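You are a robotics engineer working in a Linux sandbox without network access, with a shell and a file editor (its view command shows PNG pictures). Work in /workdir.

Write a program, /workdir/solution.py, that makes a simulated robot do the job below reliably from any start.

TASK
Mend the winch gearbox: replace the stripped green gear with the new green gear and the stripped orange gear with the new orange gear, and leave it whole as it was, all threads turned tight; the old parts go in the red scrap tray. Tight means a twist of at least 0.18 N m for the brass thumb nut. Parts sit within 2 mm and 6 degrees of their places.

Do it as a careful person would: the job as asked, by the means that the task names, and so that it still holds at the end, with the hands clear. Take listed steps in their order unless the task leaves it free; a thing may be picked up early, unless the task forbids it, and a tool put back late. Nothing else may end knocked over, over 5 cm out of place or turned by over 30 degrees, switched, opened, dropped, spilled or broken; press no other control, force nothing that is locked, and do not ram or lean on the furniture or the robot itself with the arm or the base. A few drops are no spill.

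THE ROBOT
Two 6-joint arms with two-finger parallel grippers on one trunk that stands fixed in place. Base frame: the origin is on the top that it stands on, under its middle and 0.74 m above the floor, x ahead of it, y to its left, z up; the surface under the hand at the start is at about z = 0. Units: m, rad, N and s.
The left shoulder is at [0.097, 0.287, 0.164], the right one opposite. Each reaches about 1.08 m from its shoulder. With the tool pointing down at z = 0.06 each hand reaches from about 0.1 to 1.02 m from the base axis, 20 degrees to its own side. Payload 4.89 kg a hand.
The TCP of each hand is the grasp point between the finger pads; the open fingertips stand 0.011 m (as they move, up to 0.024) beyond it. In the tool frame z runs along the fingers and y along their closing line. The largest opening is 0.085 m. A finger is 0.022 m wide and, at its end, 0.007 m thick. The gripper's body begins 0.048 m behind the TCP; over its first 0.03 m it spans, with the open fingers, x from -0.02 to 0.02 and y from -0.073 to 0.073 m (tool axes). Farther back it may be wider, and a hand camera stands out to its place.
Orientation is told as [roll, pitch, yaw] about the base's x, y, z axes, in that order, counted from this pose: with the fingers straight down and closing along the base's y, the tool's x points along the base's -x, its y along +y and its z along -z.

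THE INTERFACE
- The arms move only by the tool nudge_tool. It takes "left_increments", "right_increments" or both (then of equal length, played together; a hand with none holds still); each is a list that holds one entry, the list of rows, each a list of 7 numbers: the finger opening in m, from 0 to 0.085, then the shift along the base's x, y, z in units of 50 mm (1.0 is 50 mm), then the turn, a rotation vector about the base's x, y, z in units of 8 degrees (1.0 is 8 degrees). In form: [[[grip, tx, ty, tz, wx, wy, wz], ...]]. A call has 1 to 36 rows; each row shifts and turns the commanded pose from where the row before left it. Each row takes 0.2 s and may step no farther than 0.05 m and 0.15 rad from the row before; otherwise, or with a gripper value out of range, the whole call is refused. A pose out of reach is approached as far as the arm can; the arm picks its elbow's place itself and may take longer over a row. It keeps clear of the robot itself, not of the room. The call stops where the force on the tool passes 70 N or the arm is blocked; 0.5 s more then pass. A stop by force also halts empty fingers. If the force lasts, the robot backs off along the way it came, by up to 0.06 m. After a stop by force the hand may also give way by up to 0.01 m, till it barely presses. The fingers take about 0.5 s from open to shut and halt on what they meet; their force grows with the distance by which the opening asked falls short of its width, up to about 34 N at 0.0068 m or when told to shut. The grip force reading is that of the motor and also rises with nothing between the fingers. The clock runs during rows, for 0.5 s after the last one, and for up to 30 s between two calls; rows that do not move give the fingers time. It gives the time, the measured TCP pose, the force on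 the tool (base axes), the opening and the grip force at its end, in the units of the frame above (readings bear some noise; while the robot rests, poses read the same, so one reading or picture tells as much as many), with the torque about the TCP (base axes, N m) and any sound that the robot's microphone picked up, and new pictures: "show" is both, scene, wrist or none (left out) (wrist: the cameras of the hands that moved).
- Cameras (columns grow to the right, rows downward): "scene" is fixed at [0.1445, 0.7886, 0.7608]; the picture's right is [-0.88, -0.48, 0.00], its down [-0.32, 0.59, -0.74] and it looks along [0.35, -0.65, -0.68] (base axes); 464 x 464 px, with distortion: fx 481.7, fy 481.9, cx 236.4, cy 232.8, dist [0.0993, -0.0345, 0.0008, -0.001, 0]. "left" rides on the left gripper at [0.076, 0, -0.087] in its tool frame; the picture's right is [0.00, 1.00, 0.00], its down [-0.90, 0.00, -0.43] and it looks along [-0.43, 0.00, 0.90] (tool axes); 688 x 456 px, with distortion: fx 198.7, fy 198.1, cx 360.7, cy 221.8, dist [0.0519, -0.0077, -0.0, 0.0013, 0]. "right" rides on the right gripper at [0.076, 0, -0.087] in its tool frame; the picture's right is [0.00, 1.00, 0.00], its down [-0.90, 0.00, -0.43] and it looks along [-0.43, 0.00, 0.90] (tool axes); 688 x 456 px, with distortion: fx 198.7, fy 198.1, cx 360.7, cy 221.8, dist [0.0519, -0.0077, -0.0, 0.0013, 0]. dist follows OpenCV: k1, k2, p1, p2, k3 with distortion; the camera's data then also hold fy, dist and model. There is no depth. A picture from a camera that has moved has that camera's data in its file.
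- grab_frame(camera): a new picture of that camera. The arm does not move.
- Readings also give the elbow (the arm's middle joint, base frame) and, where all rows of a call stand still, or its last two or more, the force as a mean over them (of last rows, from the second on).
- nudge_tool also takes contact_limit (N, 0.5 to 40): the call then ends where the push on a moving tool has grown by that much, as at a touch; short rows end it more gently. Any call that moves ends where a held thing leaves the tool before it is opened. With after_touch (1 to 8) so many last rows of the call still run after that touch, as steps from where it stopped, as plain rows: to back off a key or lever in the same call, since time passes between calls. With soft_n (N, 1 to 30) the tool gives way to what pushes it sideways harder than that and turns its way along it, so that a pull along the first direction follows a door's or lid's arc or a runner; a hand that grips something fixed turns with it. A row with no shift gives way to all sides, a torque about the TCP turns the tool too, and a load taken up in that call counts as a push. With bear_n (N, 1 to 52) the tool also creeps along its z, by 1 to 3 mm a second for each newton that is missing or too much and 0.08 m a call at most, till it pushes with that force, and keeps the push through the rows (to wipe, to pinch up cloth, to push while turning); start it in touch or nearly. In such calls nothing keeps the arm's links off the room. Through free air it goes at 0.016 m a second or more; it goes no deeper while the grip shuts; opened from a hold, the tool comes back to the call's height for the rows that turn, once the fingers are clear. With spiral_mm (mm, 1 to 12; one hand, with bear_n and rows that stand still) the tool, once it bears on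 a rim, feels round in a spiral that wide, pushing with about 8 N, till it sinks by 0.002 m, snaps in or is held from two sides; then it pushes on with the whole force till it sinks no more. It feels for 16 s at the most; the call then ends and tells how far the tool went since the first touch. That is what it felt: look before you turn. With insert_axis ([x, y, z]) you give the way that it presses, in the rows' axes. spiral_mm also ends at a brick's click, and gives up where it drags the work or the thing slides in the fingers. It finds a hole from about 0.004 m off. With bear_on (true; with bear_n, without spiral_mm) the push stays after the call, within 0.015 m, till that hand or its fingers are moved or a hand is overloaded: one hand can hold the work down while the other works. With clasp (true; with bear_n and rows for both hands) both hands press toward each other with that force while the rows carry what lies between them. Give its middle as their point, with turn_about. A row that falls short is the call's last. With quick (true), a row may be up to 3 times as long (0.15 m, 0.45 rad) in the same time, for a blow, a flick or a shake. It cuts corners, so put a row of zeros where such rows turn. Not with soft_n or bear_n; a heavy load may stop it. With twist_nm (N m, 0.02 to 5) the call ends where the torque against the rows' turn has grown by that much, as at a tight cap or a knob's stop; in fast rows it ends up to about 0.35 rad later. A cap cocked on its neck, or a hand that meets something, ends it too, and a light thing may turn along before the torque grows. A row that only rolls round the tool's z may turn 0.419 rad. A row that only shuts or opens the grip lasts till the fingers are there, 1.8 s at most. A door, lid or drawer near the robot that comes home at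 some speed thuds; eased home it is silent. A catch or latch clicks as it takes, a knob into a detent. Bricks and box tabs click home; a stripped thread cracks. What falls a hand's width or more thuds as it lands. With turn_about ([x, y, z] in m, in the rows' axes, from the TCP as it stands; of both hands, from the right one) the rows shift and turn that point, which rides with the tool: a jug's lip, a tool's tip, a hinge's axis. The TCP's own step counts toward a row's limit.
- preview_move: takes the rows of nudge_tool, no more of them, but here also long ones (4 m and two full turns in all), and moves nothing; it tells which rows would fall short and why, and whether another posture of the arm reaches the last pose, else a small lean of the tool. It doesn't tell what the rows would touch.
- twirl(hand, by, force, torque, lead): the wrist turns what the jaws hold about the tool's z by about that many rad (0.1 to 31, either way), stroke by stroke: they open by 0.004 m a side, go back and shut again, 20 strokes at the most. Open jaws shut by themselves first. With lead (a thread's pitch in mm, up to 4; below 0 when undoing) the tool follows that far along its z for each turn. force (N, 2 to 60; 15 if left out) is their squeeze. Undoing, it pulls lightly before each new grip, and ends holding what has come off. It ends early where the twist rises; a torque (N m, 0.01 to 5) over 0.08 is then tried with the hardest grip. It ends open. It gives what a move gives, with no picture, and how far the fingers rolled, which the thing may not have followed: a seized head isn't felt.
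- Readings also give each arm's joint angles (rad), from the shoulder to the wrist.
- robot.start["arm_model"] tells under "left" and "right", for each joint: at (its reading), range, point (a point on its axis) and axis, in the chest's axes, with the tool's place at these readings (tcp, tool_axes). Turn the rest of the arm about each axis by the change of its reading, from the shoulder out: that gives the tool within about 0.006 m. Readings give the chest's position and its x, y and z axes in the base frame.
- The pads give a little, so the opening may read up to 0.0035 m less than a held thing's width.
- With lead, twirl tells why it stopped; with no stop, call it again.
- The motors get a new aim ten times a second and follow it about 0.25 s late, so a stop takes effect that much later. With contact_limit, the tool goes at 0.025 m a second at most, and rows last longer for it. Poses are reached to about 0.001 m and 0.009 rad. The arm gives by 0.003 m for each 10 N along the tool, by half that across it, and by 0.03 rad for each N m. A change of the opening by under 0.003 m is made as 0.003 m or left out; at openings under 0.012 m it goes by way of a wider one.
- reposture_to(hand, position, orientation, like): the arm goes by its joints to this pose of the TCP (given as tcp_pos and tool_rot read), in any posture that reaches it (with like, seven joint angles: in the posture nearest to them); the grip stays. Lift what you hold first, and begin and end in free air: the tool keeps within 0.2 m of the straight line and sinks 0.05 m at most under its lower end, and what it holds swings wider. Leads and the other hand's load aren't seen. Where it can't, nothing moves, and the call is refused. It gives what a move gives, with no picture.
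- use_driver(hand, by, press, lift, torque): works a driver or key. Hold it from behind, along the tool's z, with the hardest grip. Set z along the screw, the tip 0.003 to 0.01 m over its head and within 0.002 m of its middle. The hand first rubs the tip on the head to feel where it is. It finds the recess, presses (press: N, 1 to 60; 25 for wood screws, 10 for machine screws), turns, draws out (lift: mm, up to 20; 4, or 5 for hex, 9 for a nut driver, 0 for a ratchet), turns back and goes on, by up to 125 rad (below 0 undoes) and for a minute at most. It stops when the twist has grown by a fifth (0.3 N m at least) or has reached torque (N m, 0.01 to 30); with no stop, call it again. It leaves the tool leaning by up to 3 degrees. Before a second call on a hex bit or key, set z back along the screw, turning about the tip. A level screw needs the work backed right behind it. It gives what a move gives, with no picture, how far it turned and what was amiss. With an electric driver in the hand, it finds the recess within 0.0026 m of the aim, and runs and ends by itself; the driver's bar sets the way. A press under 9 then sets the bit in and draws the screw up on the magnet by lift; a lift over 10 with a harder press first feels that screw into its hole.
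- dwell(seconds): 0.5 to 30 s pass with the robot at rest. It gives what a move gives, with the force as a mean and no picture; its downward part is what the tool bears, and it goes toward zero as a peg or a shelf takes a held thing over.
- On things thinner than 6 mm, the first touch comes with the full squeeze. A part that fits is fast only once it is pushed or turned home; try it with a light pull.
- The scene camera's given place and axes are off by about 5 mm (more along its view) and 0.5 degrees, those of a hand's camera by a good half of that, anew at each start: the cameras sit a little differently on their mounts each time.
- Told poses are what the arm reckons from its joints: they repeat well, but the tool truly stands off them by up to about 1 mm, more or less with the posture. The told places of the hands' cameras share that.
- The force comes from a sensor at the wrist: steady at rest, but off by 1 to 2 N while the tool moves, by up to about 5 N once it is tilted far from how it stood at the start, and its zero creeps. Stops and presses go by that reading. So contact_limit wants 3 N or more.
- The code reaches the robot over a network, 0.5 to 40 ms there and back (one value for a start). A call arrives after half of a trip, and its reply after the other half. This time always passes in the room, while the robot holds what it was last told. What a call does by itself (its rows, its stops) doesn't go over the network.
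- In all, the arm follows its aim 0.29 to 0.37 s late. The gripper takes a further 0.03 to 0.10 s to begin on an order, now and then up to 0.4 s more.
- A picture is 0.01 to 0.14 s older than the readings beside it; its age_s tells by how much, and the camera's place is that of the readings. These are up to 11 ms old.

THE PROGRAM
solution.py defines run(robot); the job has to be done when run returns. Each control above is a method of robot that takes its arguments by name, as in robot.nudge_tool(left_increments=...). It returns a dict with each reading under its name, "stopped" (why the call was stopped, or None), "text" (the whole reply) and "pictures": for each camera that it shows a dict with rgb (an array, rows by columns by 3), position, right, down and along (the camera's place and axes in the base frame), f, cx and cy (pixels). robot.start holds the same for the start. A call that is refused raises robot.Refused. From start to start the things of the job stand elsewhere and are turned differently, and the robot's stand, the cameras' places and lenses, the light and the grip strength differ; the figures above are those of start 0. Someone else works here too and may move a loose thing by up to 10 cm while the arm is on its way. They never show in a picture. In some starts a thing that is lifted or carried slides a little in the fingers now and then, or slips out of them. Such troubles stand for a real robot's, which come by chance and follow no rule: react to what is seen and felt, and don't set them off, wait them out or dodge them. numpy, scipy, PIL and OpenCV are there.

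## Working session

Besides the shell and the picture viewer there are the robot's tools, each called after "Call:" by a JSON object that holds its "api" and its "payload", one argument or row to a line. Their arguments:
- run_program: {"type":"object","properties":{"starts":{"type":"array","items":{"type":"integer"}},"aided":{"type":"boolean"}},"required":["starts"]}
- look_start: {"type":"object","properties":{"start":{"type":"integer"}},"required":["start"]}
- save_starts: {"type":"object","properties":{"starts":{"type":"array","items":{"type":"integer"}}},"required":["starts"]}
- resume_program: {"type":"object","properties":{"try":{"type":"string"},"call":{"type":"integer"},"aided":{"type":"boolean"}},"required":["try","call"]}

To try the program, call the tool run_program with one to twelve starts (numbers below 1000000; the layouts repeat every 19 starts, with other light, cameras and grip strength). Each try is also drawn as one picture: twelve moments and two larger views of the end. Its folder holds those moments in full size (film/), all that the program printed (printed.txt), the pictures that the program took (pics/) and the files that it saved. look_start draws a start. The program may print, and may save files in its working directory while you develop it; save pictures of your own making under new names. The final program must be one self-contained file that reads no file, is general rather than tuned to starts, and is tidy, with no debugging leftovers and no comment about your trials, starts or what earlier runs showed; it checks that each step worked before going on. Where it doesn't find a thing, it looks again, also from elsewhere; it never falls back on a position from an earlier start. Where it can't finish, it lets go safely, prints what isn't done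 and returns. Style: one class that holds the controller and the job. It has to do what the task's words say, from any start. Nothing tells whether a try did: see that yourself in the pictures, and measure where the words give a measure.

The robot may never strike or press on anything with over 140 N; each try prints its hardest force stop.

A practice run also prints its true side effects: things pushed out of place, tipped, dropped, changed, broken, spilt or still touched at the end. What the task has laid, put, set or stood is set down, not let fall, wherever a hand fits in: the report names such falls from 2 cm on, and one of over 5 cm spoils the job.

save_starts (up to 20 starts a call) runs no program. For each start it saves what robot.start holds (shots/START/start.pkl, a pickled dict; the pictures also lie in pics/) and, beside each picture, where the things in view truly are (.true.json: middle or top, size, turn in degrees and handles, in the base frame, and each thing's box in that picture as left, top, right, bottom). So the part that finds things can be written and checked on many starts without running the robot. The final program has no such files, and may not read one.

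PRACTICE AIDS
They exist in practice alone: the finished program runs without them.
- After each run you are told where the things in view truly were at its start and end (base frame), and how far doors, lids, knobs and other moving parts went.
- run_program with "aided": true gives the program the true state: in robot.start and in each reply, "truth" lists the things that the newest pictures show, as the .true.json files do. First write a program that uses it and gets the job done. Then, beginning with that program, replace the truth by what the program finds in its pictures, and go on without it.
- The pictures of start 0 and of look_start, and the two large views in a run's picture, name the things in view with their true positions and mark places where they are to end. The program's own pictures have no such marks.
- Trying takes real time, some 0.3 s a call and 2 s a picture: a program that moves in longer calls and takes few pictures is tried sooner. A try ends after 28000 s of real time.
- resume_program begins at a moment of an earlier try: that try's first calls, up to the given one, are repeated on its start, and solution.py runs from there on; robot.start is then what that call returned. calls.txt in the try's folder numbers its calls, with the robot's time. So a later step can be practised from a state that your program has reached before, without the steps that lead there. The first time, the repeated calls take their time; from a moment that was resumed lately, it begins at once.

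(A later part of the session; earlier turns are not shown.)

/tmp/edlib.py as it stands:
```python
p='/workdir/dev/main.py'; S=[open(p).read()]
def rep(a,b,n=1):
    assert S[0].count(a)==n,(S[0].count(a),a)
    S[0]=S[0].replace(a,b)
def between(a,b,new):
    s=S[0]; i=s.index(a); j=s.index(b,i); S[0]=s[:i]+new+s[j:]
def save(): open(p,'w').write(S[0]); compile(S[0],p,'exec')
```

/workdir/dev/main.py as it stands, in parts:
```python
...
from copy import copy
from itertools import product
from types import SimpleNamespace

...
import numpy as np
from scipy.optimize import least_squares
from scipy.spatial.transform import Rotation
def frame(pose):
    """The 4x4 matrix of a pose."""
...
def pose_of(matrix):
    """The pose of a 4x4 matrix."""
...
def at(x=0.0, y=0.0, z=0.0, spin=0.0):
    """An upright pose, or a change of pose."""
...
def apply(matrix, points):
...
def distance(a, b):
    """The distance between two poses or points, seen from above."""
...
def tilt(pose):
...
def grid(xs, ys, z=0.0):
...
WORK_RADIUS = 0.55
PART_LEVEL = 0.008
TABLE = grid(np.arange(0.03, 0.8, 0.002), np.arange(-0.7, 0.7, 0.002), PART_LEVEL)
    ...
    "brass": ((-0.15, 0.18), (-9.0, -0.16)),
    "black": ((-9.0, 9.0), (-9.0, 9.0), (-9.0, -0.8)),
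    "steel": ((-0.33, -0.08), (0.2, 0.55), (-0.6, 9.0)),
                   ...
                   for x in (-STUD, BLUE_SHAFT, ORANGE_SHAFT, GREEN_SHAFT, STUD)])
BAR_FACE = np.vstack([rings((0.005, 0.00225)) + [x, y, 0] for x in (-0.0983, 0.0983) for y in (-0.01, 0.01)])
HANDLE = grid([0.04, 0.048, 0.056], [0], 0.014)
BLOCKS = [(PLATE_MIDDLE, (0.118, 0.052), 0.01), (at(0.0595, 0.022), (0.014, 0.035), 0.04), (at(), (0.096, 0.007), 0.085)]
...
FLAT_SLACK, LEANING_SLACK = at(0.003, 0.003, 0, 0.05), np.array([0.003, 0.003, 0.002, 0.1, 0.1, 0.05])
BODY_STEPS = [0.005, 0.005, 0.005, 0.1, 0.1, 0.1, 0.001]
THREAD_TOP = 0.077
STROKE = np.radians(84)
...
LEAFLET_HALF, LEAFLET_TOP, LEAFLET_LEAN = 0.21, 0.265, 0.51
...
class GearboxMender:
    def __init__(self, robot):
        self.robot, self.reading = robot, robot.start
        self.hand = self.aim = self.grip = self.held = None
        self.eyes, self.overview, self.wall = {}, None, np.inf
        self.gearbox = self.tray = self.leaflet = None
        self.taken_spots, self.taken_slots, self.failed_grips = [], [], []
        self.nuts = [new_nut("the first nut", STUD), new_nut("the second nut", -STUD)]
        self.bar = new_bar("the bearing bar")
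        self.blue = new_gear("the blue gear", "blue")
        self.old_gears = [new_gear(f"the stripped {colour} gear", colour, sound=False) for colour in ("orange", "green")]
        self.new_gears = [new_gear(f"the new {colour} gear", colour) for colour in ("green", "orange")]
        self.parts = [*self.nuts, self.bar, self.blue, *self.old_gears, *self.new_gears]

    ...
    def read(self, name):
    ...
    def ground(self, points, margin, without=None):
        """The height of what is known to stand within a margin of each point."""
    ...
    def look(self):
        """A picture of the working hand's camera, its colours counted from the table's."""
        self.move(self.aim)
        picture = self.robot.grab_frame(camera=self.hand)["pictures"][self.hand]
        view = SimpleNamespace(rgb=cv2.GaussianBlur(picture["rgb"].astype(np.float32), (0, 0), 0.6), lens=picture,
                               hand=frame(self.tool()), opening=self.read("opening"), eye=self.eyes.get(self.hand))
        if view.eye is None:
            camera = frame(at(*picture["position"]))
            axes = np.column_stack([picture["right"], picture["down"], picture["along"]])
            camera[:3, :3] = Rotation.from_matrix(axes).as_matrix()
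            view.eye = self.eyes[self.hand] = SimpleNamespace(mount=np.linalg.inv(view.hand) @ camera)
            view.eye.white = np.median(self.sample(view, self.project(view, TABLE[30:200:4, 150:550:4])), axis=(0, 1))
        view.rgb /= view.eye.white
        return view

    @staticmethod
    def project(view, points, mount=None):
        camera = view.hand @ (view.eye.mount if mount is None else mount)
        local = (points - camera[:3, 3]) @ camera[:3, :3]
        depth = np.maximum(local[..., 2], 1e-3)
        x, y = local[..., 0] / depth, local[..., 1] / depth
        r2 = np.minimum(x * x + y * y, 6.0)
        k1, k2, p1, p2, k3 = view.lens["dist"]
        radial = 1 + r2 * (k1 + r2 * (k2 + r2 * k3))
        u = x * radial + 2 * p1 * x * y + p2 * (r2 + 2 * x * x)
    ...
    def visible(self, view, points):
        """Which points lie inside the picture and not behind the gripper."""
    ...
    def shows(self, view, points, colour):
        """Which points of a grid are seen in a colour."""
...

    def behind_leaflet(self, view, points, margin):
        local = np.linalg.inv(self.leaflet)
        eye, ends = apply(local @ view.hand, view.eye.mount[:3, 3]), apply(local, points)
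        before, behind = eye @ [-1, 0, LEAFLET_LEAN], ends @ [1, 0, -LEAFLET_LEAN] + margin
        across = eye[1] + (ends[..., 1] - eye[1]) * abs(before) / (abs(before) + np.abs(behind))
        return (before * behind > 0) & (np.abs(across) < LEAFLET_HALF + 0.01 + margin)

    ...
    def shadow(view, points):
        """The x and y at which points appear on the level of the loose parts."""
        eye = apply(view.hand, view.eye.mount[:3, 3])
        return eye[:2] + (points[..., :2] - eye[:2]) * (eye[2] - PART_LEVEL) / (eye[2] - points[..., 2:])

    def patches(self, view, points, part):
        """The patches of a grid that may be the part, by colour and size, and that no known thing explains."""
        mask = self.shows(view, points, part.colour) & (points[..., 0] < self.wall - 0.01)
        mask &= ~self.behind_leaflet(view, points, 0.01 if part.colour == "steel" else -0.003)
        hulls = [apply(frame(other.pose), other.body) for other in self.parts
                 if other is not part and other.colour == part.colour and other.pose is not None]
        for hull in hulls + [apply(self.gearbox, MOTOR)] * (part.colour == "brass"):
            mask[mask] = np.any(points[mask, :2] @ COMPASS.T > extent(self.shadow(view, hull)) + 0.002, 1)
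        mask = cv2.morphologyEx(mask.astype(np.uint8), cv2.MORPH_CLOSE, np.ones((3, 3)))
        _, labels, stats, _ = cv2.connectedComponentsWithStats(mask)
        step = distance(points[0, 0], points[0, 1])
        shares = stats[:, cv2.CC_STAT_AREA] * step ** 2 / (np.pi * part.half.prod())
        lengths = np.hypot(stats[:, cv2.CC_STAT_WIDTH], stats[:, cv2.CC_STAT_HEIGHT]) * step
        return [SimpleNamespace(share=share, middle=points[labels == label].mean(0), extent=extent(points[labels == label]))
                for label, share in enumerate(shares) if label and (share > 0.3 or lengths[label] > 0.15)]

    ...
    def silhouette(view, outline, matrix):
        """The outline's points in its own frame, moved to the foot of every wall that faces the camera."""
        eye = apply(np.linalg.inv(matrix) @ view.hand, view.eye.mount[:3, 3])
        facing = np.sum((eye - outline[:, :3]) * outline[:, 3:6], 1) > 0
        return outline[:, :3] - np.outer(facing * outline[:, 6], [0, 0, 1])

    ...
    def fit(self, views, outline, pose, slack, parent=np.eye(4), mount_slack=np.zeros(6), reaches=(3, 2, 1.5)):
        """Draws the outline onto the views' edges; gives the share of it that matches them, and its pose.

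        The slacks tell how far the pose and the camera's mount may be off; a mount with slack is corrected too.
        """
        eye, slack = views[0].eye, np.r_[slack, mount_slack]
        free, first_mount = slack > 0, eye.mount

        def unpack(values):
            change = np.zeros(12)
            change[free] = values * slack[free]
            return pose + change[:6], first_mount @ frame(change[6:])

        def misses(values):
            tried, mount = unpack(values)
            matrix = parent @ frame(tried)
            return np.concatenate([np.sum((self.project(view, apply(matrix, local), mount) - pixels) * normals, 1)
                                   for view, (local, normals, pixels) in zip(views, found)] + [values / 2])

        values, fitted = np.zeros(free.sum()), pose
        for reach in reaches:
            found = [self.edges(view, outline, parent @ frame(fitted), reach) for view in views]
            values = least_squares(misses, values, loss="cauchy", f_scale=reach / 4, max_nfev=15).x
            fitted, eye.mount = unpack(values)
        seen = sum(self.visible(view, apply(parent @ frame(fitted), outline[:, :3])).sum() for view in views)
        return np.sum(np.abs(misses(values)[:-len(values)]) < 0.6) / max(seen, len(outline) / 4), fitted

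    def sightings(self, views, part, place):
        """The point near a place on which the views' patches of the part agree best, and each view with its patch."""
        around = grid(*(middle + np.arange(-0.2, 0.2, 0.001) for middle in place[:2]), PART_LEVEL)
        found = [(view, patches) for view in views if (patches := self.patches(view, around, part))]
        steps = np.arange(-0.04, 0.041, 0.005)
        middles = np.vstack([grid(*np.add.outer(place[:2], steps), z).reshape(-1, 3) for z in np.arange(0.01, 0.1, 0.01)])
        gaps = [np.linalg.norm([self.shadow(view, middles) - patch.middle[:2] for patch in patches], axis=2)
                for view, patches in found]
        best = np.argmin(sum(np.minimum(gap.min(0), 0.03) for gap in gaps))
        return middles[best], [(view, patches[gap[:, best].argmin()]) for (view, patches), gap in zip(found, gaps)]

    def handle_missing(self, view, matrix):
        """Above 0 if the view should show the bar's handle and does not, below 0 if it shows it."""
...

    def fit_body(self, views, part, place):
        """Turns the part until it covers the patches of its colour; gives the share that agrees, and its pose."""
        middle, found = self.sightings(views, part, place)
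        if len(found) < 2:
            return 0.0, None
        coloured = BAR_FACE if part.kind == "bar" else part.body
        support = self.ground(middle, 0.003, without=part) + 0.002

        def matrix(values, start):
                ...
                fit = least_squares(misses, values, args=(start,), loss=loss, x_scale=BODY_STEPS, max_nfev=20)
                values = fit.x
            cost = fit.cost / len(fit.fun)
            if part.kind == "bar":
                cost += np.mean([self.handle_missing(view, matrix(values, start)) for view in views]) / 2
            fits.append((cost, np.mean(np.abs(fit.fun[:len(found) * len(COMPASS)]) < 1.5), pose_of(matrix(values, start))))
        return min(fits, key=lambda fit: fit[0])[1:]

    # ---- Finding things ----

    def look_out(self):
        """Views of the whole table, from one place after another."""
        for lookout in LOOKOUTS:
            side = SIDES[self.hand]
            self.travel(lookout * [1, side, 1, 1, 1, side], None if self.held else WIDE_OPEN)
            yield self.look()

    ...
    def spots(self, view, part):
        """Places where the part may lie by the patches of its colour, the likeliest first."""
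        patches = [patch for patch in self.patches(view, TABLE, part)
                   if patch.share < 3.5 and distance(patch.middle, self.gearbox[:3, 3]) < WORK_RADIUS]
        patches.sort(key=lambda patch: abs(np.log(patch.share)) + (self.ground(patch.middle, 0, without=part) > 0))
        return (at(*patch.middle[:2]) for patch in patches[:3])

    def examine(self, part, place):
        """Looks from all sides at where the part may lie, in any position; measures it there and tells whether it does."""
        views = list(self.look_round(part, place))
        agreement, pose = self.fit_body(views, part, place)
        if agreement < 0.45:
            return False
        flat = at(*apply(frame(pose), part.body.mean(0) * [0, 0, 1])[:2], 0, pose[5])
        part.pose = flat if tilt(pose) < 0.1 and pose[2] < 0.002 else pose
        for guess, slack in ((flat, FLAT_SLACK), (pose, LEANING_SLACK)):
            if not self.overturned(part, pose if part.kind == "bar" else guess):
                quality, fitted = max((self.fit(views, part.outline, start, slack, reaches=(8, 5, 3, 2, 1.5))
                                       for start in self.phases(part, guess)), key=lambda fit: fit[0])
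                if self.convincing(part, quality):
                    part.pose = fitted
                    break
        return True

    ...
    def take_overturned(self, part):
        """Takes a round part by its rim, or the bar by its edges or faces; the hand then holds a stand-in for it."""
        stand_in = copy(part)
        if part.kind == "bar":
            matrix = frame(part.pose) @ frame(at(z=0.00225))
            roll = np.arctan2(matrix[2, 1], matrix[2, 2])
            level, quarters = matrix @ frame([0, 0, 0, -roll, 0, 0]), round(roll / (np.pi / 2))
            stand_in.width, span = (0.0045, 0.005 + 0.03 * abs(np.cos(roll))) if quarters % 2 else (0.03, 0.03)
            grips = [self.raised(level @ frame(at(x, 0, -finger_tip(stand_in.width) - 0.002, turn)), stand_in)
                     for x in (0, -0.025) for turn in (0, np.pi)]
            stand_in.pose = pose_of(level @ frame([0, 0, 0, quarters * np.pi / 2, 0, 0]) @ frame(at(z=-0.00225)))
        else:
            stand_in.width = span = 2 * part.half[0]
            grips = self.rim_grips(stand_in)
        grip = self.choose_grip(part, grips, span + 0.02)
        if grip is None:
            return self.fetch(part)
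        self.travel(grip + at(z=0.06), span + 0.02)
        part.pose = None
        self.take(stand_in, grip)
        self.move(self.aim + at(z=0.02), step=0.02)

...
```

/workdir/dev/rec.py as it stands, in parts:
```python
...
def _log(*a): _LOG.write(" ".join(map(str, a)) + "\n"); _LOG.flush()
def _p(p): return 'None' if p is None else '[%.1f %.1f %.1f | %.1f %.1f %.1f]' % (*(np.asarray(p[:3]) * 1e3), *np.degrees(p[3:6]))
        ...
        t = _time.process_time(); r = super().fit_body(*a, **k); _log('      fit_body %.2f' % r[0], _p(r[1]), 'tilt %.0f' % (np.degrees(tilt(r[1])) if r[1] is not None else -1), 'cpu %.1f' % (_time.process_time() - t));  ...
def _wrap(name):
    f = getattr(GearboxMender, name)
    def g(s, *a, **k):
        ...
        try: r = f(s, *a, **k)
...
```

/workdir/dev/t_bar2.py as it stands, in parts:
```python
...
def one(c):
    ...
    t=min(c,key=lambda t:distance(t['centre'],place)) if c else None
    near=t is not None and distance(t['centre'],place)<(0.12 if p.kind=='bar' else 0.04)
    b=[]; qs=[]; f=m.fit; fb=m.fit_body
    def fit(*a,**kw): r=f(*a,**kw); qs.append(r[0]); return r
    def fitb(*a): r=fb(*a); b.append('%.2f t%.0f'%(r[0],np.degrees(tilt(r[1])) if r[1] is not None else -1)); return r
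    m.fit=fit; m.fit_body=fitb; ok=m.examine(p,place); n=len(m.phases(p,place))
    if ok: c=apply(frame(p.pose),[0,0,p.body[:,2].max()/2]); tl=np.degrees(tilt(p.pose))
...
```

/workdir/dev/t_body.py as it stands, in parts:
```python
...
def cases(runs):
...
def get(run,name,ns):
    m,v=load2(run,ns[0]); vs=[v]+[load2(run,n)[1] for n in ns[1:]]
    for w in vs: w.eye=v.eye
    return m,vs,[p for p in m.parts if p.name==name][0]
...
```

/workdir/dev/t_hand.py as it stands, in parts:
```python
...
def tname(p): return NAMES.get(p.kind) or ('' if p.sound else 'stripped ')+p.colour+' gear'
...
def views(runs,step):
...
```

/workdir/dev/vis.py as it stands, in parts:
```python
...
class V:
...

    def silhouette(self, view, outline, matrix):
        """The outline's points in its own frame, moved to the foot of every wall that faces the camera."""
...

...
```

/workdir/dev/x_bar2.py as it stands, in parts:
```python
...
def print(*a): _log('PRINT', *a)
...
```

View /tmp/m.png

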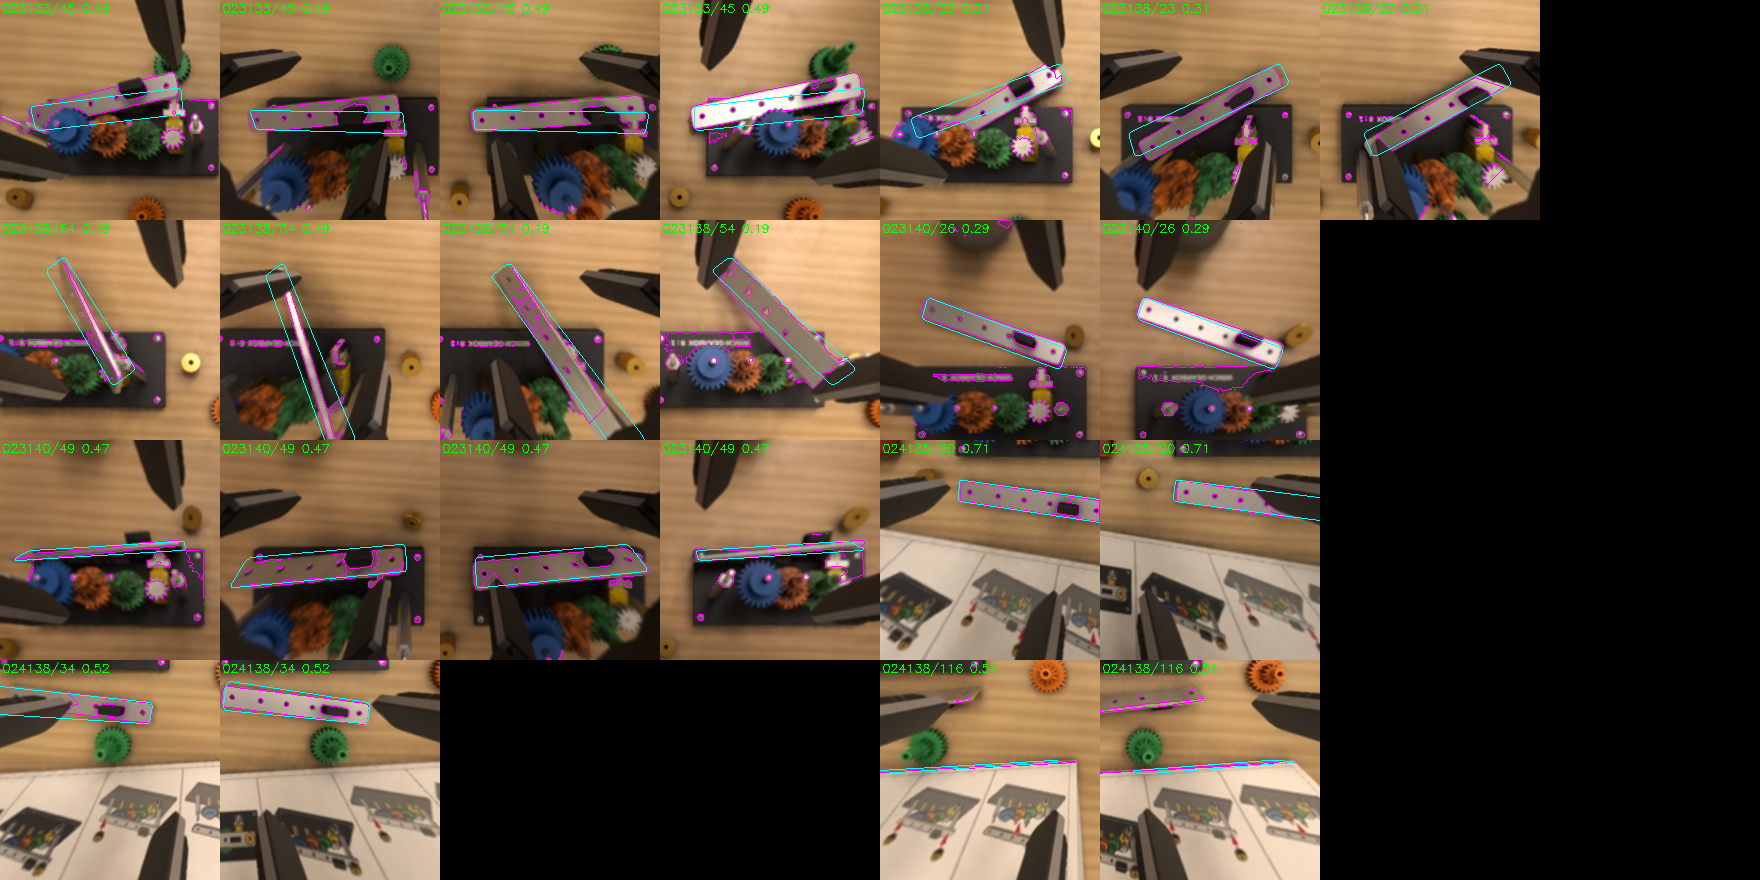

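```bash
cd /workdir; cat > /tmp/t3.py <<'E'
import sys,time; sys.path.insert(0,'/workdir/dev')
from t_bar import *
from scipy.optimize import differential_evolution
from multiprocessing import Pool
A=dict(neg=0.5,pop=30,strat='best1bin',flo=20,hw=0.1,blur=1.0); A.update({k:(v if k=='strat' else float(v)) for k,v in (a.split('=') for a in sys.argv[1:])})
FACE=grid(np.linspace(-0.1,0.1,21),np.linspace(-0.012,0.012,5)).reshape(-1,3)
SIDE=FACE[2::5]
H=grid([0.038,0.048,0.058],[0],0.012)
def fit_bar(m,views,p,place):
    support=m.ground(place[:3],0.03)
    around=grid(*(c+np.arange(-0.25,0.25,0.001) for c in place[:2]),PART_LEVEL); maps=[]
    for v in views:
        st=m.shows(v,around,'steel')&~m.behind_leaflet(v,around,0.02)
        maps.append(cv2.GaussianBlur(((1+A['neg'])*st-A['neg']*m.visible(v,around)).astype('f4'),(0,0),A['blur']))
    def gain(values):
        turns=Rotation.from_euler('xyz',values[3:].T).as_matrix().transpose(0,2,1); org=values[:3].T[:,None]; tot=0
        for v,w in zip(views,maps):
            rays=apply(v.hand,v.eye.mount[:3,3])-org; rays=(rays/np.linalg.norm(rays,axis=2,keepdims=True))@turns.transpose(0,2,1)
            for pts,axis,half,size in ((FACE,2,0.00225,1),(SIDE,1,0.015,0.15)):
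                q=org+(pts+np.sign(rays)*np.eye(3)[axis]*half)@turns
                uv=((m.shadow(v,q)-around[0,0,:2])/0.001).astype('f4')
                tot=tot+size*np.abs(rays[:,0,axis])*cv2.remap(w,uv[...,1],uv[...,0],cv2.INTER_LINEAR).mean(1)
        low=(org+(p.body[p.body[:,2]<0.01]-[0,0,0.00225])@turns)[...,2].min(1)
        return tot/len(views)-A['flo']*np.abs(low-np.clip(low,0,support+0.003))
    B=[(place[0]-0.07,place[0]+0.07),(place[1]-0.07,place[1]+0.07),(0,0.06),(-1.8,1.8),(-0.4,0.4),(-0.2,np.pi+0.2)]
    r=differential_evolution(lambda x:-gain(x),B,vectorized=True,updating='deferred',polish=False,seed=0,popsize=int(A['pop']),maxiter=200,tol=0.002,recombination=0.9,strategy=A['strat'])
    M=frame(at(*r.x[:3])); M[:3,:3]=Rotation.from_euler('xyz',r.x[3:]).as_matrix()
    c=[M@frame([0,0,0,roll,0,spin])@frame(at(z=-0.00225)) for roll in (0,np.pi) for spin in (0,np.pi)]
    sc=[np.mean([m.handle_missing(v,k) for v in views])-50*min(apply(k,p.body)[:,2].min()+0.003,0) for k in c]
    return pose_of(c[np.argmin(sc)]),(-r.fun,*sorted(sc)[:2]),r.nit
def one(c):
    run,name,place,ns=c; m,vs,p=get(run,name,ns); p.pose=None
    c=[t for v in vs for t in (v.truth or []) if t['name']==tname(p)]
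    if not c or len(vs)<2: return None
    t=c[0]; near=distance(t['centre'],place)<0.08; t0=time.time()
    pose,sc,nit=fit_bar(m,vs,p,place); c=apply(frame(pose),[0,0,0.01]); tl=np.degrees(tilt(pose))
    good=np.linalg.norm(c-t['centre'])<0.008 and abs(tl-t['tilt'])<(10 if t['tilt']<40 else 25)
    return good,near,'%s %s/%d n%d g%.2f h%.2f %.2f it%d %.1fs %s t%.0f | %s'%('  ' if good else '!!' if near else 'far',run[:3]+run[9:-1],ns[0],len(ns),*sc[:3],nit,time.time()-t0,np.round(c*1e3),tl,(np.round(np.array(t['centre'])*1e3).tolist(),t['tilt'])),sc[0]
if __name__=='__main__':
    rs=[r for r in Pool(2).map(one,[c for c in cases(['023','024']) if 'bar' in c[1]]) if r]
    for g,n,l,s in rs:
        if not g and (n or s>0.05) and 'q' not in A: print(l)
    print(A,sum(g and n for g,n,*_ in rs),'of',sum(n for g,n,*_ in rs),'good scores',np.sort([s for g,n,l,s in rs if g])[:8]); open('/tmp/all.txt','w').write('\n'.join(l for *_,l,s in rs))
E
time OMP_NUM_THREADS=1 python3 /tmp/t3.py
```

```text
far 023133/66 n3 g0.65 h0.00 0.32 it46 0.3s [ 657. -687.    9.] t172 | ([278.0, 47.0, 29.0], 6)
far 023136/33 n3 g0.09 h-0.78 -0.67 it78 0.6s [236. -77.  20.] t56 | ([353.0, -44.0, 18.0], 49)
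!! 023137/26 n2 g0.80 h0.24 0.43 it44 0.3s [177.  -2.   2.] t167 | ([183.0, 0.0, 9.0], 178)
!! 023137/66 n2 g0.81 h0.17 0.42 it51 0.3s [183.   1.   3.] t168 | ([188.0, 3.0, 9.0], 178)
!! 023137/76 n2 g0.81 h0.19 0.43 it46 0.3s [185.   3.   3.] t169 | ([190.0, 4.0, 9.0], 178)
!! 023137/96 n2 g0.83 h0.21 0.42 it41 0.2s [193.   6.   2.] t168 | ([198.0, 7.0, 9.0], 178)
!! 023138/40 n3 g0.17 h-0.11 0.00 it53 0.4s [285.  33.  36.] t137 | ([265.0, 20.0, 32.0], 132)
!! 023138/54 n4 g0.33 h-0.17 0.00 it52 0.5s [276.  26.  33.] t138 | ([265.0, 20.0, 32.0], 132)
!! 023140/26 n2 g0.76 h0.23 0.57 it43 0.3s [165.  22.  -4.] t174 | ([165.0, 20.0, 10.0], 0)
!! 023140/63 n4 g0.09 h-0.58 0.00 it64 0.5s [231.  32.  22.] t111 | ([222.0, 19.0, 28.0], 68)
!! 023140/68 n4 g0.01 h0.17 0.33 it176 1.2s [304.  99.  61.] t73 | ([222.0, 19.0, 28.0], 68)
far 024135/20 n2 g0.61 h-0.21 0.00 it49 0.2s [383. -79.  -5.] t180 | ([383.0, -78.0, 10.0], 0)
far 024136/38 n3 g0.31 h0.33 0.33 it57 0.4s [464.  95.  12.] t124 | ([371.0, 327.0, 10.0], 0)
!! 024137/18 n2 g-0.00 h0.00 0.17 it200 0.8s [300.  22.  38.] t68 | ([349.0, 32.0, 15.0], 90)
far 024137/24 n4 g0.09 h-0.67 -0.58 it67 0.5s [225.  49.  10.] t123 | ([349.0, 32.0, 15.0], 90)
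!! 024137/58 n2 g-0.00 h-1.00 0.17 it184 0.7s [294.  30.  48.] t69 | ([349.0, 32.0, 15.0], 90)
far 024137/65 n3 g0.06 h-0.56 -0.44 it64 0.4s [236.  16.  18.] t66 | ([349.0, 32.0, 15.0], 90)
!! 024138/17 n2 g0.70 h-1.00 -0.25 it47 0.3s [445. -38.  15.] t20 | ([448.0, -37.0, 16.0], 9)
far 024138/34 n2 g0.13 h-1.00 -0.05 it83 0.4s [437.  64.  10.] t0 | ([419.0, -25.0, 10.0], 0)
far 024138/53 n2 g0.10 h-1.00 -0.04 it96 0.4s [438.  64.  10.] t0 | ([419.0, -25.0, 10.0], 0)
far 024138/107 n4 g0.10 h0.17 0.17 it71 0.6s [341.   1.  58.] t94 | ([417.0, -5.0, 10.0], 121)
far 024138/139 n4 g0.10 h-0.08 0.17 it87 0.6s [357.   7.  59.] t90 | ([417.0, -5.0, 10.0], 121)
{'neg': 0.5, 'pop': 30, 'strat': 'best1bin', 'flo': 20, 'hw': 0.1, 'blur': 1.0} 38 of 50 good scores [0.11  0.155 0.178 0.182 0.215 0.245 0.277 0.278]
real	0m16.712s
user	0m28.406s
sys	0m1.359s
```

```bash
cd /workdir; sed -i 's/^FACE=/import main\nmain.COLOURS["black"]=((-9,9),(-9,9),(-9,A.get("bl",-0.8))); main.COLOURS["steel"]=(*main.COLOURS["steel"][:2],(A.get("st",-0.6),9))\nFACE=/' /tmp/t3.py; export OMP_NUM_THREADS=1; for a in "neg=0.25" "neg=0.1" "neg=0.25 st=-0.45" "neg=0.25 bl=-0.5" "neg=0.25 bl=-0.5 pop=60" "neg=0.25 bl=-0.5 strat=randtobest1bin"; do python3 /tmp/t3.py $a q=1; done
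```

```text
{'neg': 0.25, 'pop': 30, 'strat': 'best1bin', 'flo': 20, 'hw': 0.1, 'blur': 1.0, 'q': 1.0} 34 of 50 good scores [0.118 0.304 0.321 0.34  0.343 0.348 0.363 0.486]
{'neg': 0.1, 'pop': 30, 'strat': 'best1bin', 'flo': 20, 'hw': 0.1, 'blur': 1.0, 'q': 1.0} 31 of 50 good scores [0.366 0.369 0.372 0.392 0.495 0.557 0.6   0.618]
{'neg': 0.25, 'pop': 30, 'strat': 'best1bin', 'flo': 20, 'hw': 0.1, 'blur': 1.0, 'st': -0.45, 'q': 1.0} 33 of 50 good scores [0.117 0.302 0.319 0.338 0.34  0.346 0.36  0.483]
{'neg': 0.25, 'pop': 30, 'strat': 'best1bin', 'flo': 20, 'hw': 0.1, 'blur': 1.0, 'bl': -0.5, 'q': 1.0} 36 of 50 good scores [0.118 0.304 0.321 0.34  0.343 0.348 0.363 0.486]
{'neg': 0.25, 'pop': 60.0, 'strat': 'best1bin', 'flo': 20, 'hw': 0.1, 'blur': 1.0, 'bl': -0.5, 'q': 1.0} 35 of 50 good scores [0.304 0.321 0.34  0.343 0.348 0.363 0.486 0.527]
{'neg': 0.25, 'pop': 30, 'strat': 'randtobest1bin', 'flo': 20, 'hw': 0.1, 'blur': 1.0, 'bl': -0.5, 'q': 1.0} 37 of 50 good scores [0.116 0.304 0.321 0.34  0.343 0.348 0.363 0.486]
```

```bash
cd /workdir; export OMP_NUM_THREADS=1; for a in "neg=0.5 bl=-0.5" "neg=0.8 bl=-0.5" "neg=0.5 bl=-0.35"; do python3 /tmp/t3.py $a q=1; done;  python3 /tmp/t3.py neg=0.5 bl=-0.5 strat=randtobest1bin | grep -v "^far"; grep -v "^far\|^!!" /tmp/all.txt | awk '{print $1,$2,$3,$4,$5,$(NF-6),$NF}' | column -c 200
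```

```text
{'neg': 0.5, 'pop': 30, 'strat': 'best1bin', 'flo': 20, 'hw': 0.1, 'blur': 1.0, 'bl': -0.5, 'q': 1.0} 39 of 50 good scores [0.11  0.155 0.178 0.182 0.215 0.245 0.277 0.278]
{'neg': 0.8, 'pop': 30, 'strat': 'best1bin', 'flo': 20, 'hw': 0.1, 'blur': 1.0, 'bl': -0.5, 'q': 1.0} 38 of 50 good scores [0.101 0.144 0.182 0.226 0.249 0.253 0.254 0.264]
{'neg': 0.5, 'pop': 30, 'strat': 'best1bin', 'flo': 20, 'hw': 0.1, 'blur': 1.0, 'bl': -0.35, 'q': 1.0} 39 of 50 good scores [0.11  0.155 0.178 0.182 0.215 0.245 0.277 0.278]
!! 023137/26 n2 g0.80 h0.28 0.43 it49 0.3s [177.  -2.   1.] t166 | ([183.0, 0.0, 9.0], 178)
!! 023137/66 n2 g0.81 h0.19 0.43 it51 0.3s [183.   1.   2.] t169 | ([188.0, 3.0, 9.0], 178)
!! 023137/76 n2 g0.81 h0.23 0.27 it49 0.3s [185.   2.   2.] t169 | ([190.0, 4.0, 9.0], 178)
!! 023137/96 n2 g0.83 h0.25 0.26 it46 0.2s [193.   5.   2.] t168 | ([198.0, 7.0, 9.0], 178)
!! 023138/35 n3 g0.17 h-0.33 0.00 it70 0.4s [262.  31.  10.] t125 | ([265.0, 20.0, 32.0], 132)
!! 023138/40 n3 g0.16 h0.11 0.11 it69 0.5s [289.  35.  37.] t126 | ([265.0, 20.0, 32.0], 132)
!! 023138/54 n4 g0.33 h-0.17 0.00 it54 0.4s [276.  26.  33.] t138 | ([265.0, 20.0, 32.0], 132)
!! 023140/68 n4 g0.01 h0.00 0.08 it137 0.9s [303.  99.  60.] t73 | ([222.0, 19.0, 28.0], 68)
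!! 024137/18 n2 g0.07 h-0.50 -0.50 it98 0.4s [356.  37.  18.] t58 | ([349.0, 32.0, 15.0], 90)
!! 024137/58 n2 g0.06 h-0.67 -0.33 it147 0.6s [356.  36.  18.] t59 | ([349.0, 32.0, 15.0], 90)
!! 024138/17 n2 g0.70 h-1.00 -0.42 it51 0.2s [445. -39.  15.] t21 | ([448.0, -37.0, 16.0], 9)
{'neg': 0.5, 'pop': 30, 'strat': 'randtobest1bin', 'flo': 20, 'hw': 0.1, 'blur': 1.0, 'bl': -0.5} 39 of 50 good scores [0.102 0.11  0.157 0.182 0.215 0.245 0.277 0.278]bash: column: command not found
```

```bash
cd /workdir; cat > /tmp/e5.py <<'E'
from edlib import *
import re
old=open('/tmp/main_new.py').read()
body=old[old.index('    def fit_body(self'):old.index('    # ---- Finding things')]
between('''    def sightings(self''','''    # ---- Finding things''',body+'''    def fit_bar(self, views, bar, place):
        """Turns the bar until it covers the most steel in the views; gives how much that is, and its pose."""
        around = grid(*(middle + np.arange(-0.25, 0.25, 0.001) for middle in place[:2]), PART_LEVEL)
        gains = [(1.5 * self.may_show(view, around, bar) - 0.5 * self.visible(view, around)).astype(np.float32) for view in views]
        support = self.ground(place[:3], 0.03) + 0.003

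        def loss(values):
            """For many poses of the bar's middle at once, each with its roll, pitch and yaw."""
            middles, axes = values[:3].T[:, None], Rotation.from_euler("xyz", values[3:].T).inv().as_matrix()
            lowest = middles[:, 0, 2] - np.abs(axes[..., 2]) @ BAR_HALF
            total = 20 * np.abs(lowest - np.clip(lowest, 0, support))
            for view, gain in zip(views, gains):
                rays = (self.eye(view) - middles) @ axes.transpose(0, 2, 1)
                rays /= np.linalg.norm(rays, axis=2, keepdims=True)
                for axis in (1, 2):
                    side = np.where(np.arange(3) == axis, np.sign(rays) * BAR_HALF, BAR_SIDES[axis])
                    cells = ((self.shadow(view, middles + side @ axes) - around[0, 0, :2]) / 0.001).astype(np.float32)
                    area = np.abs(rays[:, 0, axis]) * BAR_HALF[2] / BAR_HALF[axis]
                    total -= area * cv2.remap(gain, cells[..., 1], cells[..., 0], cv2.INTER_LINEAR).mean(1) / len(views)
            return total

        def doubt(matrix):
            """Grows where the handle would be in the table or in plain sight, and falls where it is seen."""
            black = np.array([self.shows(view, apply(matrix, HANDLE), "black").mean() for view in views])
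            facing = np.array([apply(np.linalg.inv(matrix), self.eye(view))[2] > 0 for view in views])
            return np.mean(facing * (1 - black) - black) + 50 * max(-0.003 - apply(matrix, bar.body)[:, 2].min(), 0)

        bounds = [*np.add.outer(place[:2], [-0.07, 0.07]), (0, 0.06), (-1.8, 1.8), (-0.4, 0.4), (-0.2, np.pi + 0.2)]
        best = differential_evolution(loss, bounds, strategy="randtobest1bin", maxiter=200, popsize=30, tol=0.002,
                                      recombination=0.9, seed=0, polish=False, updating="deferred", vectorized=True)
        middle = frame(at(*best.x[:3], best.x[5])) @ frame([0, 0, 0, 0, best.x[4], 0])
        ways = [middle @ frame([0, 0, 0, best.x[3] + roll, 0, spin]) @ frame(at(z=-BAR_HALF[2]))
                for roll in (0, np.pi) for spin in (0, np.pi)]
        return -best.fun, pose_of(min(ways, key=doubt))

''')
rep('from itertools import product\n','')
rep('import least_squares','import differential_evolution, least_squares')
between('BAR_FACE = ','HANDLE = ','''BAR_HALF = np.array([0.1033, 0.015, 0.00225])
BAR_SIDES = {1: grid(np.linspace(-0.1, 0.1, 21), [0]).reshape(-1, 3),
             2: grid(np.linspace(-0.1, 0.1, 21), np.linspace(-0.012, 0.012, 5)).reshape(-1, 3)}
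''')
rep("[0], 0.014)","[0], 0.012)")
rep("(-9.0, -0.8))","(-9.0, -0.5))")
rep('BODY_STEPS = [0.005, 0.005, 0.005, 0.1, 0.1, 0.1, 0.001]\n','')
between('''    def behind_leaflet(self''','''    @staticmethod
    def shadow''','''    def may_show(self, view, points, part):
        """Which points of a grid have the part's colour and lie neither at the wall nor behind the white leaflet."""
        margin = 0.02 if part.colour == "steel" else -0.003
        eye, ends = (apply(np.linalg.inv(self.leaflet), where) for where in (self.eye(view), points))
        before, behind = eye @ [-1, 0, LEAFLET_LEAN], ends @ [1, 0, -LEAFLET_LEAN] + margin
        across = eye[1] + (ends[..., 1] - eye[1]) * max(before, 0) / (abs(before) + np.abs(behind))
        hidden = (behind > 0) & (np.abs(across) < LEAFLET_HALF + 0.01 + margin)
        return self.shows(view, points, part.colour) & ~hidden & (points[..., 0] < self.wall - 0.01)

    @staticmethod
    def eye(view):
        return apply(view.hand, view.camera.mount[:3, 3])

''')
between('''    @staticmethod
    def shadow''','''        return eye[:2] +''','''    def shadow(self, view, points):
        """The x and y at which points appear on the level of the loose parts."""
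        eye = self.eye(view)
''')
between('''        mask = self.shows(view, points, part.colour) & (points''','''        hulls = [''','''        mask = self.may_show(view, points, part)
''')
rep('''    @staticmethod
    def silhouette(view, outline, matrix):''','''    def silhouette(self, view, outline, matrix):''')
rep('''apply(np.linalg.inv(matrix) @ view.hand, view.eye.mount[:3, 3])
        facing = np.sum(''','''apply(np.linalg.inv(matrix), self.eye(view))
        facing = np.sum(''')
S[0]=S[0].replace('view.eye.','view.camera.').replace('self.eyes','self.cameras').replace('view.eye ','view.camera ').replace('eye=self.cameras','camera=self.cameras')
rep('''            camera = frame(at(*picture["position"]))''','''            told = frame(at(*picture["position"]))''')
rep('''            camera[:3, :3] = Rotation''','''            told[:3, :3] = Rotation''')
rep('''np.linalg.inv(view.hand) @ camera)''','''np.linalg.inv(view.hand) @ told)''')
rep('''        eye, slack = views[0].eye, np.r_[slack, mount_slack]
        free, first_mount = slack > 0, eye.mount''','''        camera, slack = views[0].camera, np.r_[slack, mount_slack]
        free, first_mount = slack > 0, camera.mount''')
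rep('fitted, eye.mount = ','fitted, camera.mount = ')
rep('''        patches = [patch for patch in self.patches(view, TABLE, part)
                   if patch.share < 3.5 and distance(patch.middle, self.gearbox[:3, 3]) < WORK_RADIUS]
''','''        patches = [patch for patch in self.patches(view, TABLE, part) if patch.share < 3.5
                   and distance(patch.middle, self.gearbox[:3, 3]) < WORK_RADIUS and self.ground(patch.middle, 0) < 0.1]
''')
rep('''        agreement, pose = self.fit_body(views, part, place)
        if agreement < 0.45:
''','''        find, enough = (self.fit_bar, 0.15) if part.kind == "bar" else (self.fit_body, 0.45)
        agreement, pose = find(views, part, place) if len(views) > 1 else (0.0, None)
        if agreement < enough:
''')
rep("frame(at(z=0.00225))","frame(at(z=BAR_HALF[2]))")
rep("frame(at(z=-0.00225))","frame(at(z=-BAR_HALF[2]))")
save()
E
cd /tmp; python3 e5.py; cd /workdir; grep -n "\.eye\b" dev/main.py | grep -v "self.eye(\|np.eye"; sed -i 's/v\.eye\./v.camera./g; s/m\.eyes/m.cameras/g; s/eye=eye/camera=eye/; s/w\.eye=v\.eye/w.camera=v.camera/; s/v\.eye=/v.camera=/g' dev/rec.py dev/vw.py dev/t_*.py; grep -n "\.eye\b\|eyes" dev/rec.py dev/vw.py dev/t_hand.py dev/t_body.py
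python3 - <<'E'
s=open('/workdir/dev/t_bar2.py').read()
s=s.replace("fb=m.fit_body","fb=m.fit_bar if p.kind=='bar' else m.fit_body").replace("m.fit_body=fitb","m.fit_body=m.fit_bar=fitb").replace("b[0],","b[:1],").replace("(0.12 if p.kind","(0.08 if p.kind")
open('/workdir/dev/t_bar2.py','w').write(s)
s=open('/workdir/dev/rec.py').read()
s=s.replace("def _wrap(name):","""    def fit_bar(s, *a, **k):
        t = _time.process_time(); r = super().fit_bar(*a, **k); _log('      fit_bar %.2f' % r[0], _p(r[1]), 'tilt %.0f' % np.degrees(tilt(r[1])), 'cpu %.1f' % (_time.process_time() - t)); return r
def _wrap(name):""")
open('/workdir/dev/rec.py','w').write(s)
E
export OMP_NUM_THREADS=1; python3 dev/t_bar2.py bar 024 023 021;  python3 dev/t_bar2.py round 021 | cut -c1-150
```

```text
!! 021127/70 n4 bearing bar ['0.48 t176'] [] [242.  87.  24.] t176 | ('far', [247.0, 111.0, 40.0], 0)
!! 021131/53 n4 bearing bar ['0.24 t163'] [] [177.  61.   0.] t163 | ('far', [206.0, 114.0, 15.0], 22)
!! 021132/99 n4 bearing bar ['0.77 t168'] [] [676. 739.  -2.] t168 | ('far', [229.0, 190.0, 10.0], 121)
!! 021132/124 n4 bearing bar ['0.14 t124'] [] NO | ('near', [229.0, 190.0, 10.0], 121)
!! 023133/66 n3 bearing bar ['0.67 t170'] [] [ 657. -688.   10.] t170 | ('far', [278.0, 47.0, 29.0], 6)
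!! 023137/26 n2 bearing bar ['0.83 t176'] [] [177.  -2.   3.] t176 | ('near', [183.0, 0.0, 9.0], 178)
!! 023137/66 n2 bearing bar ['0.84 t165'] [] [181.  -0.   1.] t165 | ('near', [188.0, 3.0, 9.0], 178)
!! 023137/76 n2 bearing bar ['0.84 t175'] [] [184.   2.   2.] t175 | ('near', [190.0, 4.0, 9.0], 178)
!! 023137/96 n2 bearing bar ['0.85 t161'] [] [191.   4.   2.] t161 | ('near', [198.0, 7.0, 9.0], 178)
!! 023138/35 n3 bearing bar ['0.19 t129'] [] [268.  25.  31.] t129 | ('near', [265.0, 20.0, 32.0], 132)
!! 023138/40 n3 bearing bar ['0.19 t137'] [] [282.  30.  34.] t137 | ('near', [265.0, 20.0, 32.0], 132)
!! 023138/54 n4 bearing bar ['0.34 t140'] [] [276.  25.  33.] t140 | ('near', [265.0, 20.0, 32.0], 132)
!! 023138/59 n3 bearing bar ['0.49 t132'] [] [269.  25.  32.] t132 | ('near', [265.0, 20.0, 32.0], 132)
!! 023140/40 n3 bearing bar ['0.21 t47'] [] [223.  19.  33.] t47 | ('near', [222.0, 19.0, 28.0], 68)
!! 023140/45 n3 bearing bar ['0.19 t47'] [] [223.  22.  32.] t47 | ('near', [222.0, 19.0, 28.0], 68)
!! 023140/63 n4 bearing bar ['0.11 t112'] [] NO | ('near', [222.0, 19.0, 28.0], 68)
!! 023140/68 n4 bearing bar ['0.02 t101'] [] NO | ('near', [222.0, 19.0, 28.0], 68)
!! 024135/20 n2 bearing bar ['0.64 t180'] [] [384. -80.  -5.] t180 | ('far', [383.0, -78.0, 10.0], 0)
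!! 024136/38 n3 bearing bar ['0.31 t124'] [] [464.  95.  12.] t124 | ('far', [371.0, 327.0, 10.0], 0)
!! 024137/18 n2 bearing bar ['0.09 t57'] [] NO | ('near', [349.0, 32.0, 15.0], 90)
!! 024137/22 n2 bearing bar ['0.12 t70'] [] NO | ('near', [349.0, 32.0, 15.0], 90)
!! 024137/58 n2 bearing bar ['0.08 t58'] [] NO | ('near', [349.0, 32.0, 15.0], 90)
62 of 84
!! 021127/100 n2 blue gear ['0.81 t177'] ['0.45'] [429. -18.   9.] t177 | None
!! 021127/102 n3 blue gear ['0.72 t180'] ['0.35'] [ 410. -343.    8.] t180 | None
!! 021127/117 n4 new green gear ['0.91 t10'] ['0.34', '0.71'] [342. 110.  21.] t13 | None
!! 021127/128 n4 new green gear ['0.83 t15'] ['0.33', '0.63'] [234. -98.  22.] t16 | None
!! 021127/142 n4 new orange gear ['0.85 t13'] ['0.30', '0.61'] [336.  67.  17.] t15 | None
!! 021127/153 n2 new orange gear ['0.94 t2'] ['0.49', '0.54'] [186.  88.  13.] t0 | None
!! 021129/11 n2 first nut ['0.83 t39'] ['0.36'] [408. -70.  12.] t39 | ('near', [408.0, -75.0, 13.0], 90)
!! 021132/14 n1 first nut [] [] NO | ('near', [189.0, 144.0, 8.0], 180)
!! 021132/33 n3 first nut ['0.71 t147'] ['0.24'] [280. 151.  33.] t147 | ('near', [281.0, 152.0, 36.0], 172)
!! 021132/78 n4 second nut ['0.73 t157'] ['0.38'] [294. -82.  12.] t157 | ('near', [295.0, -81.0, 10.0], 37)
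!! 021132/150 n3 blue gear ['0.83 t177'] ['0.34'] [243.  44.  10.] t177 | ('near', [242.0, 44.0, 17.0], 2)
!! 021132/170 n1 new green gear [] [] NO | ('near', [181.0, 103.0, 17.0], 0)
74 of 86
```

```bash
cd /workdir; ls dev | head -80; wc -l dev/main.py; cat dev/build.sh; cat dev/x_bar2.py; cat dev/rb.sh
```

```text
base.py
build.sh
drop.py
ev.sh
geo.py
main.py
main_v1.py
main_v2.py
main_v3.py
mont.py
rb.sh
rec.py
res.py
seg.sh
t_bar.py
t_bar2.py
t_bias.py
t_body.py
t_cal.py
t_exam.py
t_hand.py
t_parts.py
t_pres.py
t_survey.py
tab.py
vis.py
vw.py
x_back.py
x_bar.py
x_bar2.py
x_drop.py
x_turn.py
1164 dev/main.py
#!/bin/sh
cd /workdir
if [ "$1" = final ]; then cp dev/main.py solution.py; else cat dev/main.py dev/rec.py > solution.py; fi

def _seed(robot): return int(robot.start['pictures']['left']['rgb'].astype(int).sum())
class _Bar(_Dev):
    def tumble(s, part):
        for _ in range(20):
            pose = pose_of(s.gearbox @ frame(at(s.rng.uniform(-0.015, 0.015), s.rng.choice([-1, 1]) * s.rng.uniform(0.008, 0.05), s.rng.uniform(0.085, 0.1), s.rng.uniform(-0.06, 0.06))))
            if s.reachable(s.carrying(part, pose)): break
        s.travel(s.carrying(part, pose)); s.held = None; part.pose = None; s.set_grip(part.width + 0.012); s.robot.dwell(seconds=2)
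    def state(s):
        t = [t for t in s.robot.lastpic.get('truth') or [] if t['name'] == 'bearing bar']
        return ' '.join('%s y%s t%s z%s' % (np.round(apply(np.linalg.inv(s.gearbox), x['centre'])[:2] * 1e3), x['yaw'], x['tilt'], x['foot_top_z']) for x in t)
    def examine(s, part, place):
        r = super().examine(part, place); s.hist.append('%s:%s' % (s.state().split(' t')[-1].split()[:1], round(np.degrees(tilt(part.pose))) if r else 'NO')); return r
    def run(s):
        s.hist = []; s.survey()
        for nut in s.nuts: s.transfer(nut, s.lay_aside)
        for k in range(5):
            before, c0, n0 = '?', s.nv, s.robot.n
            try:
                s.transfer(s.bar, s.tumble); s.hist = []
                s.move(s.aim + at(z=0.05)); s.travel(pose_of(s.gearbox @ frame(at(0, 0, 0.3, -np.pi / 2))), WIDE_OPEN); s.look(); before = s.state(); n0, c0 = s.robot.n, s.nv
                s.transfer(s.bar, s.lay_aside)
                _log('RESULT ok view', c0, 'call', n0, '+%d' % (s.robot.n - n0), before, *s.hist)
            except (RuntimeError, InterruptedError) as e:
                _log('RESULT FAIL view', c0, 'call', n0, before, *s.hist, e)
                break
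def print(*a): _log('PRINT', *a)
def run(robot):
    r = _Rob(robot); m = _Bar(r); m.rng = np.random.default_rng(_seed(robot))
    try: m.run()
    except Exception: _log(_tb.format_exc()); print(_tb.format_exc()[-1500:])
#!/bin/sh
grep -h -A0 "Traceback" -A14 /workdir/runs/$1_*/log.txt | head -20
grep "RESULT" /workdir/runs/$1_*/log.txt | sed "s/.*_start//; s/.log.txt:RESULT//; s/'//g" | cut -c1-${2:-200}
```

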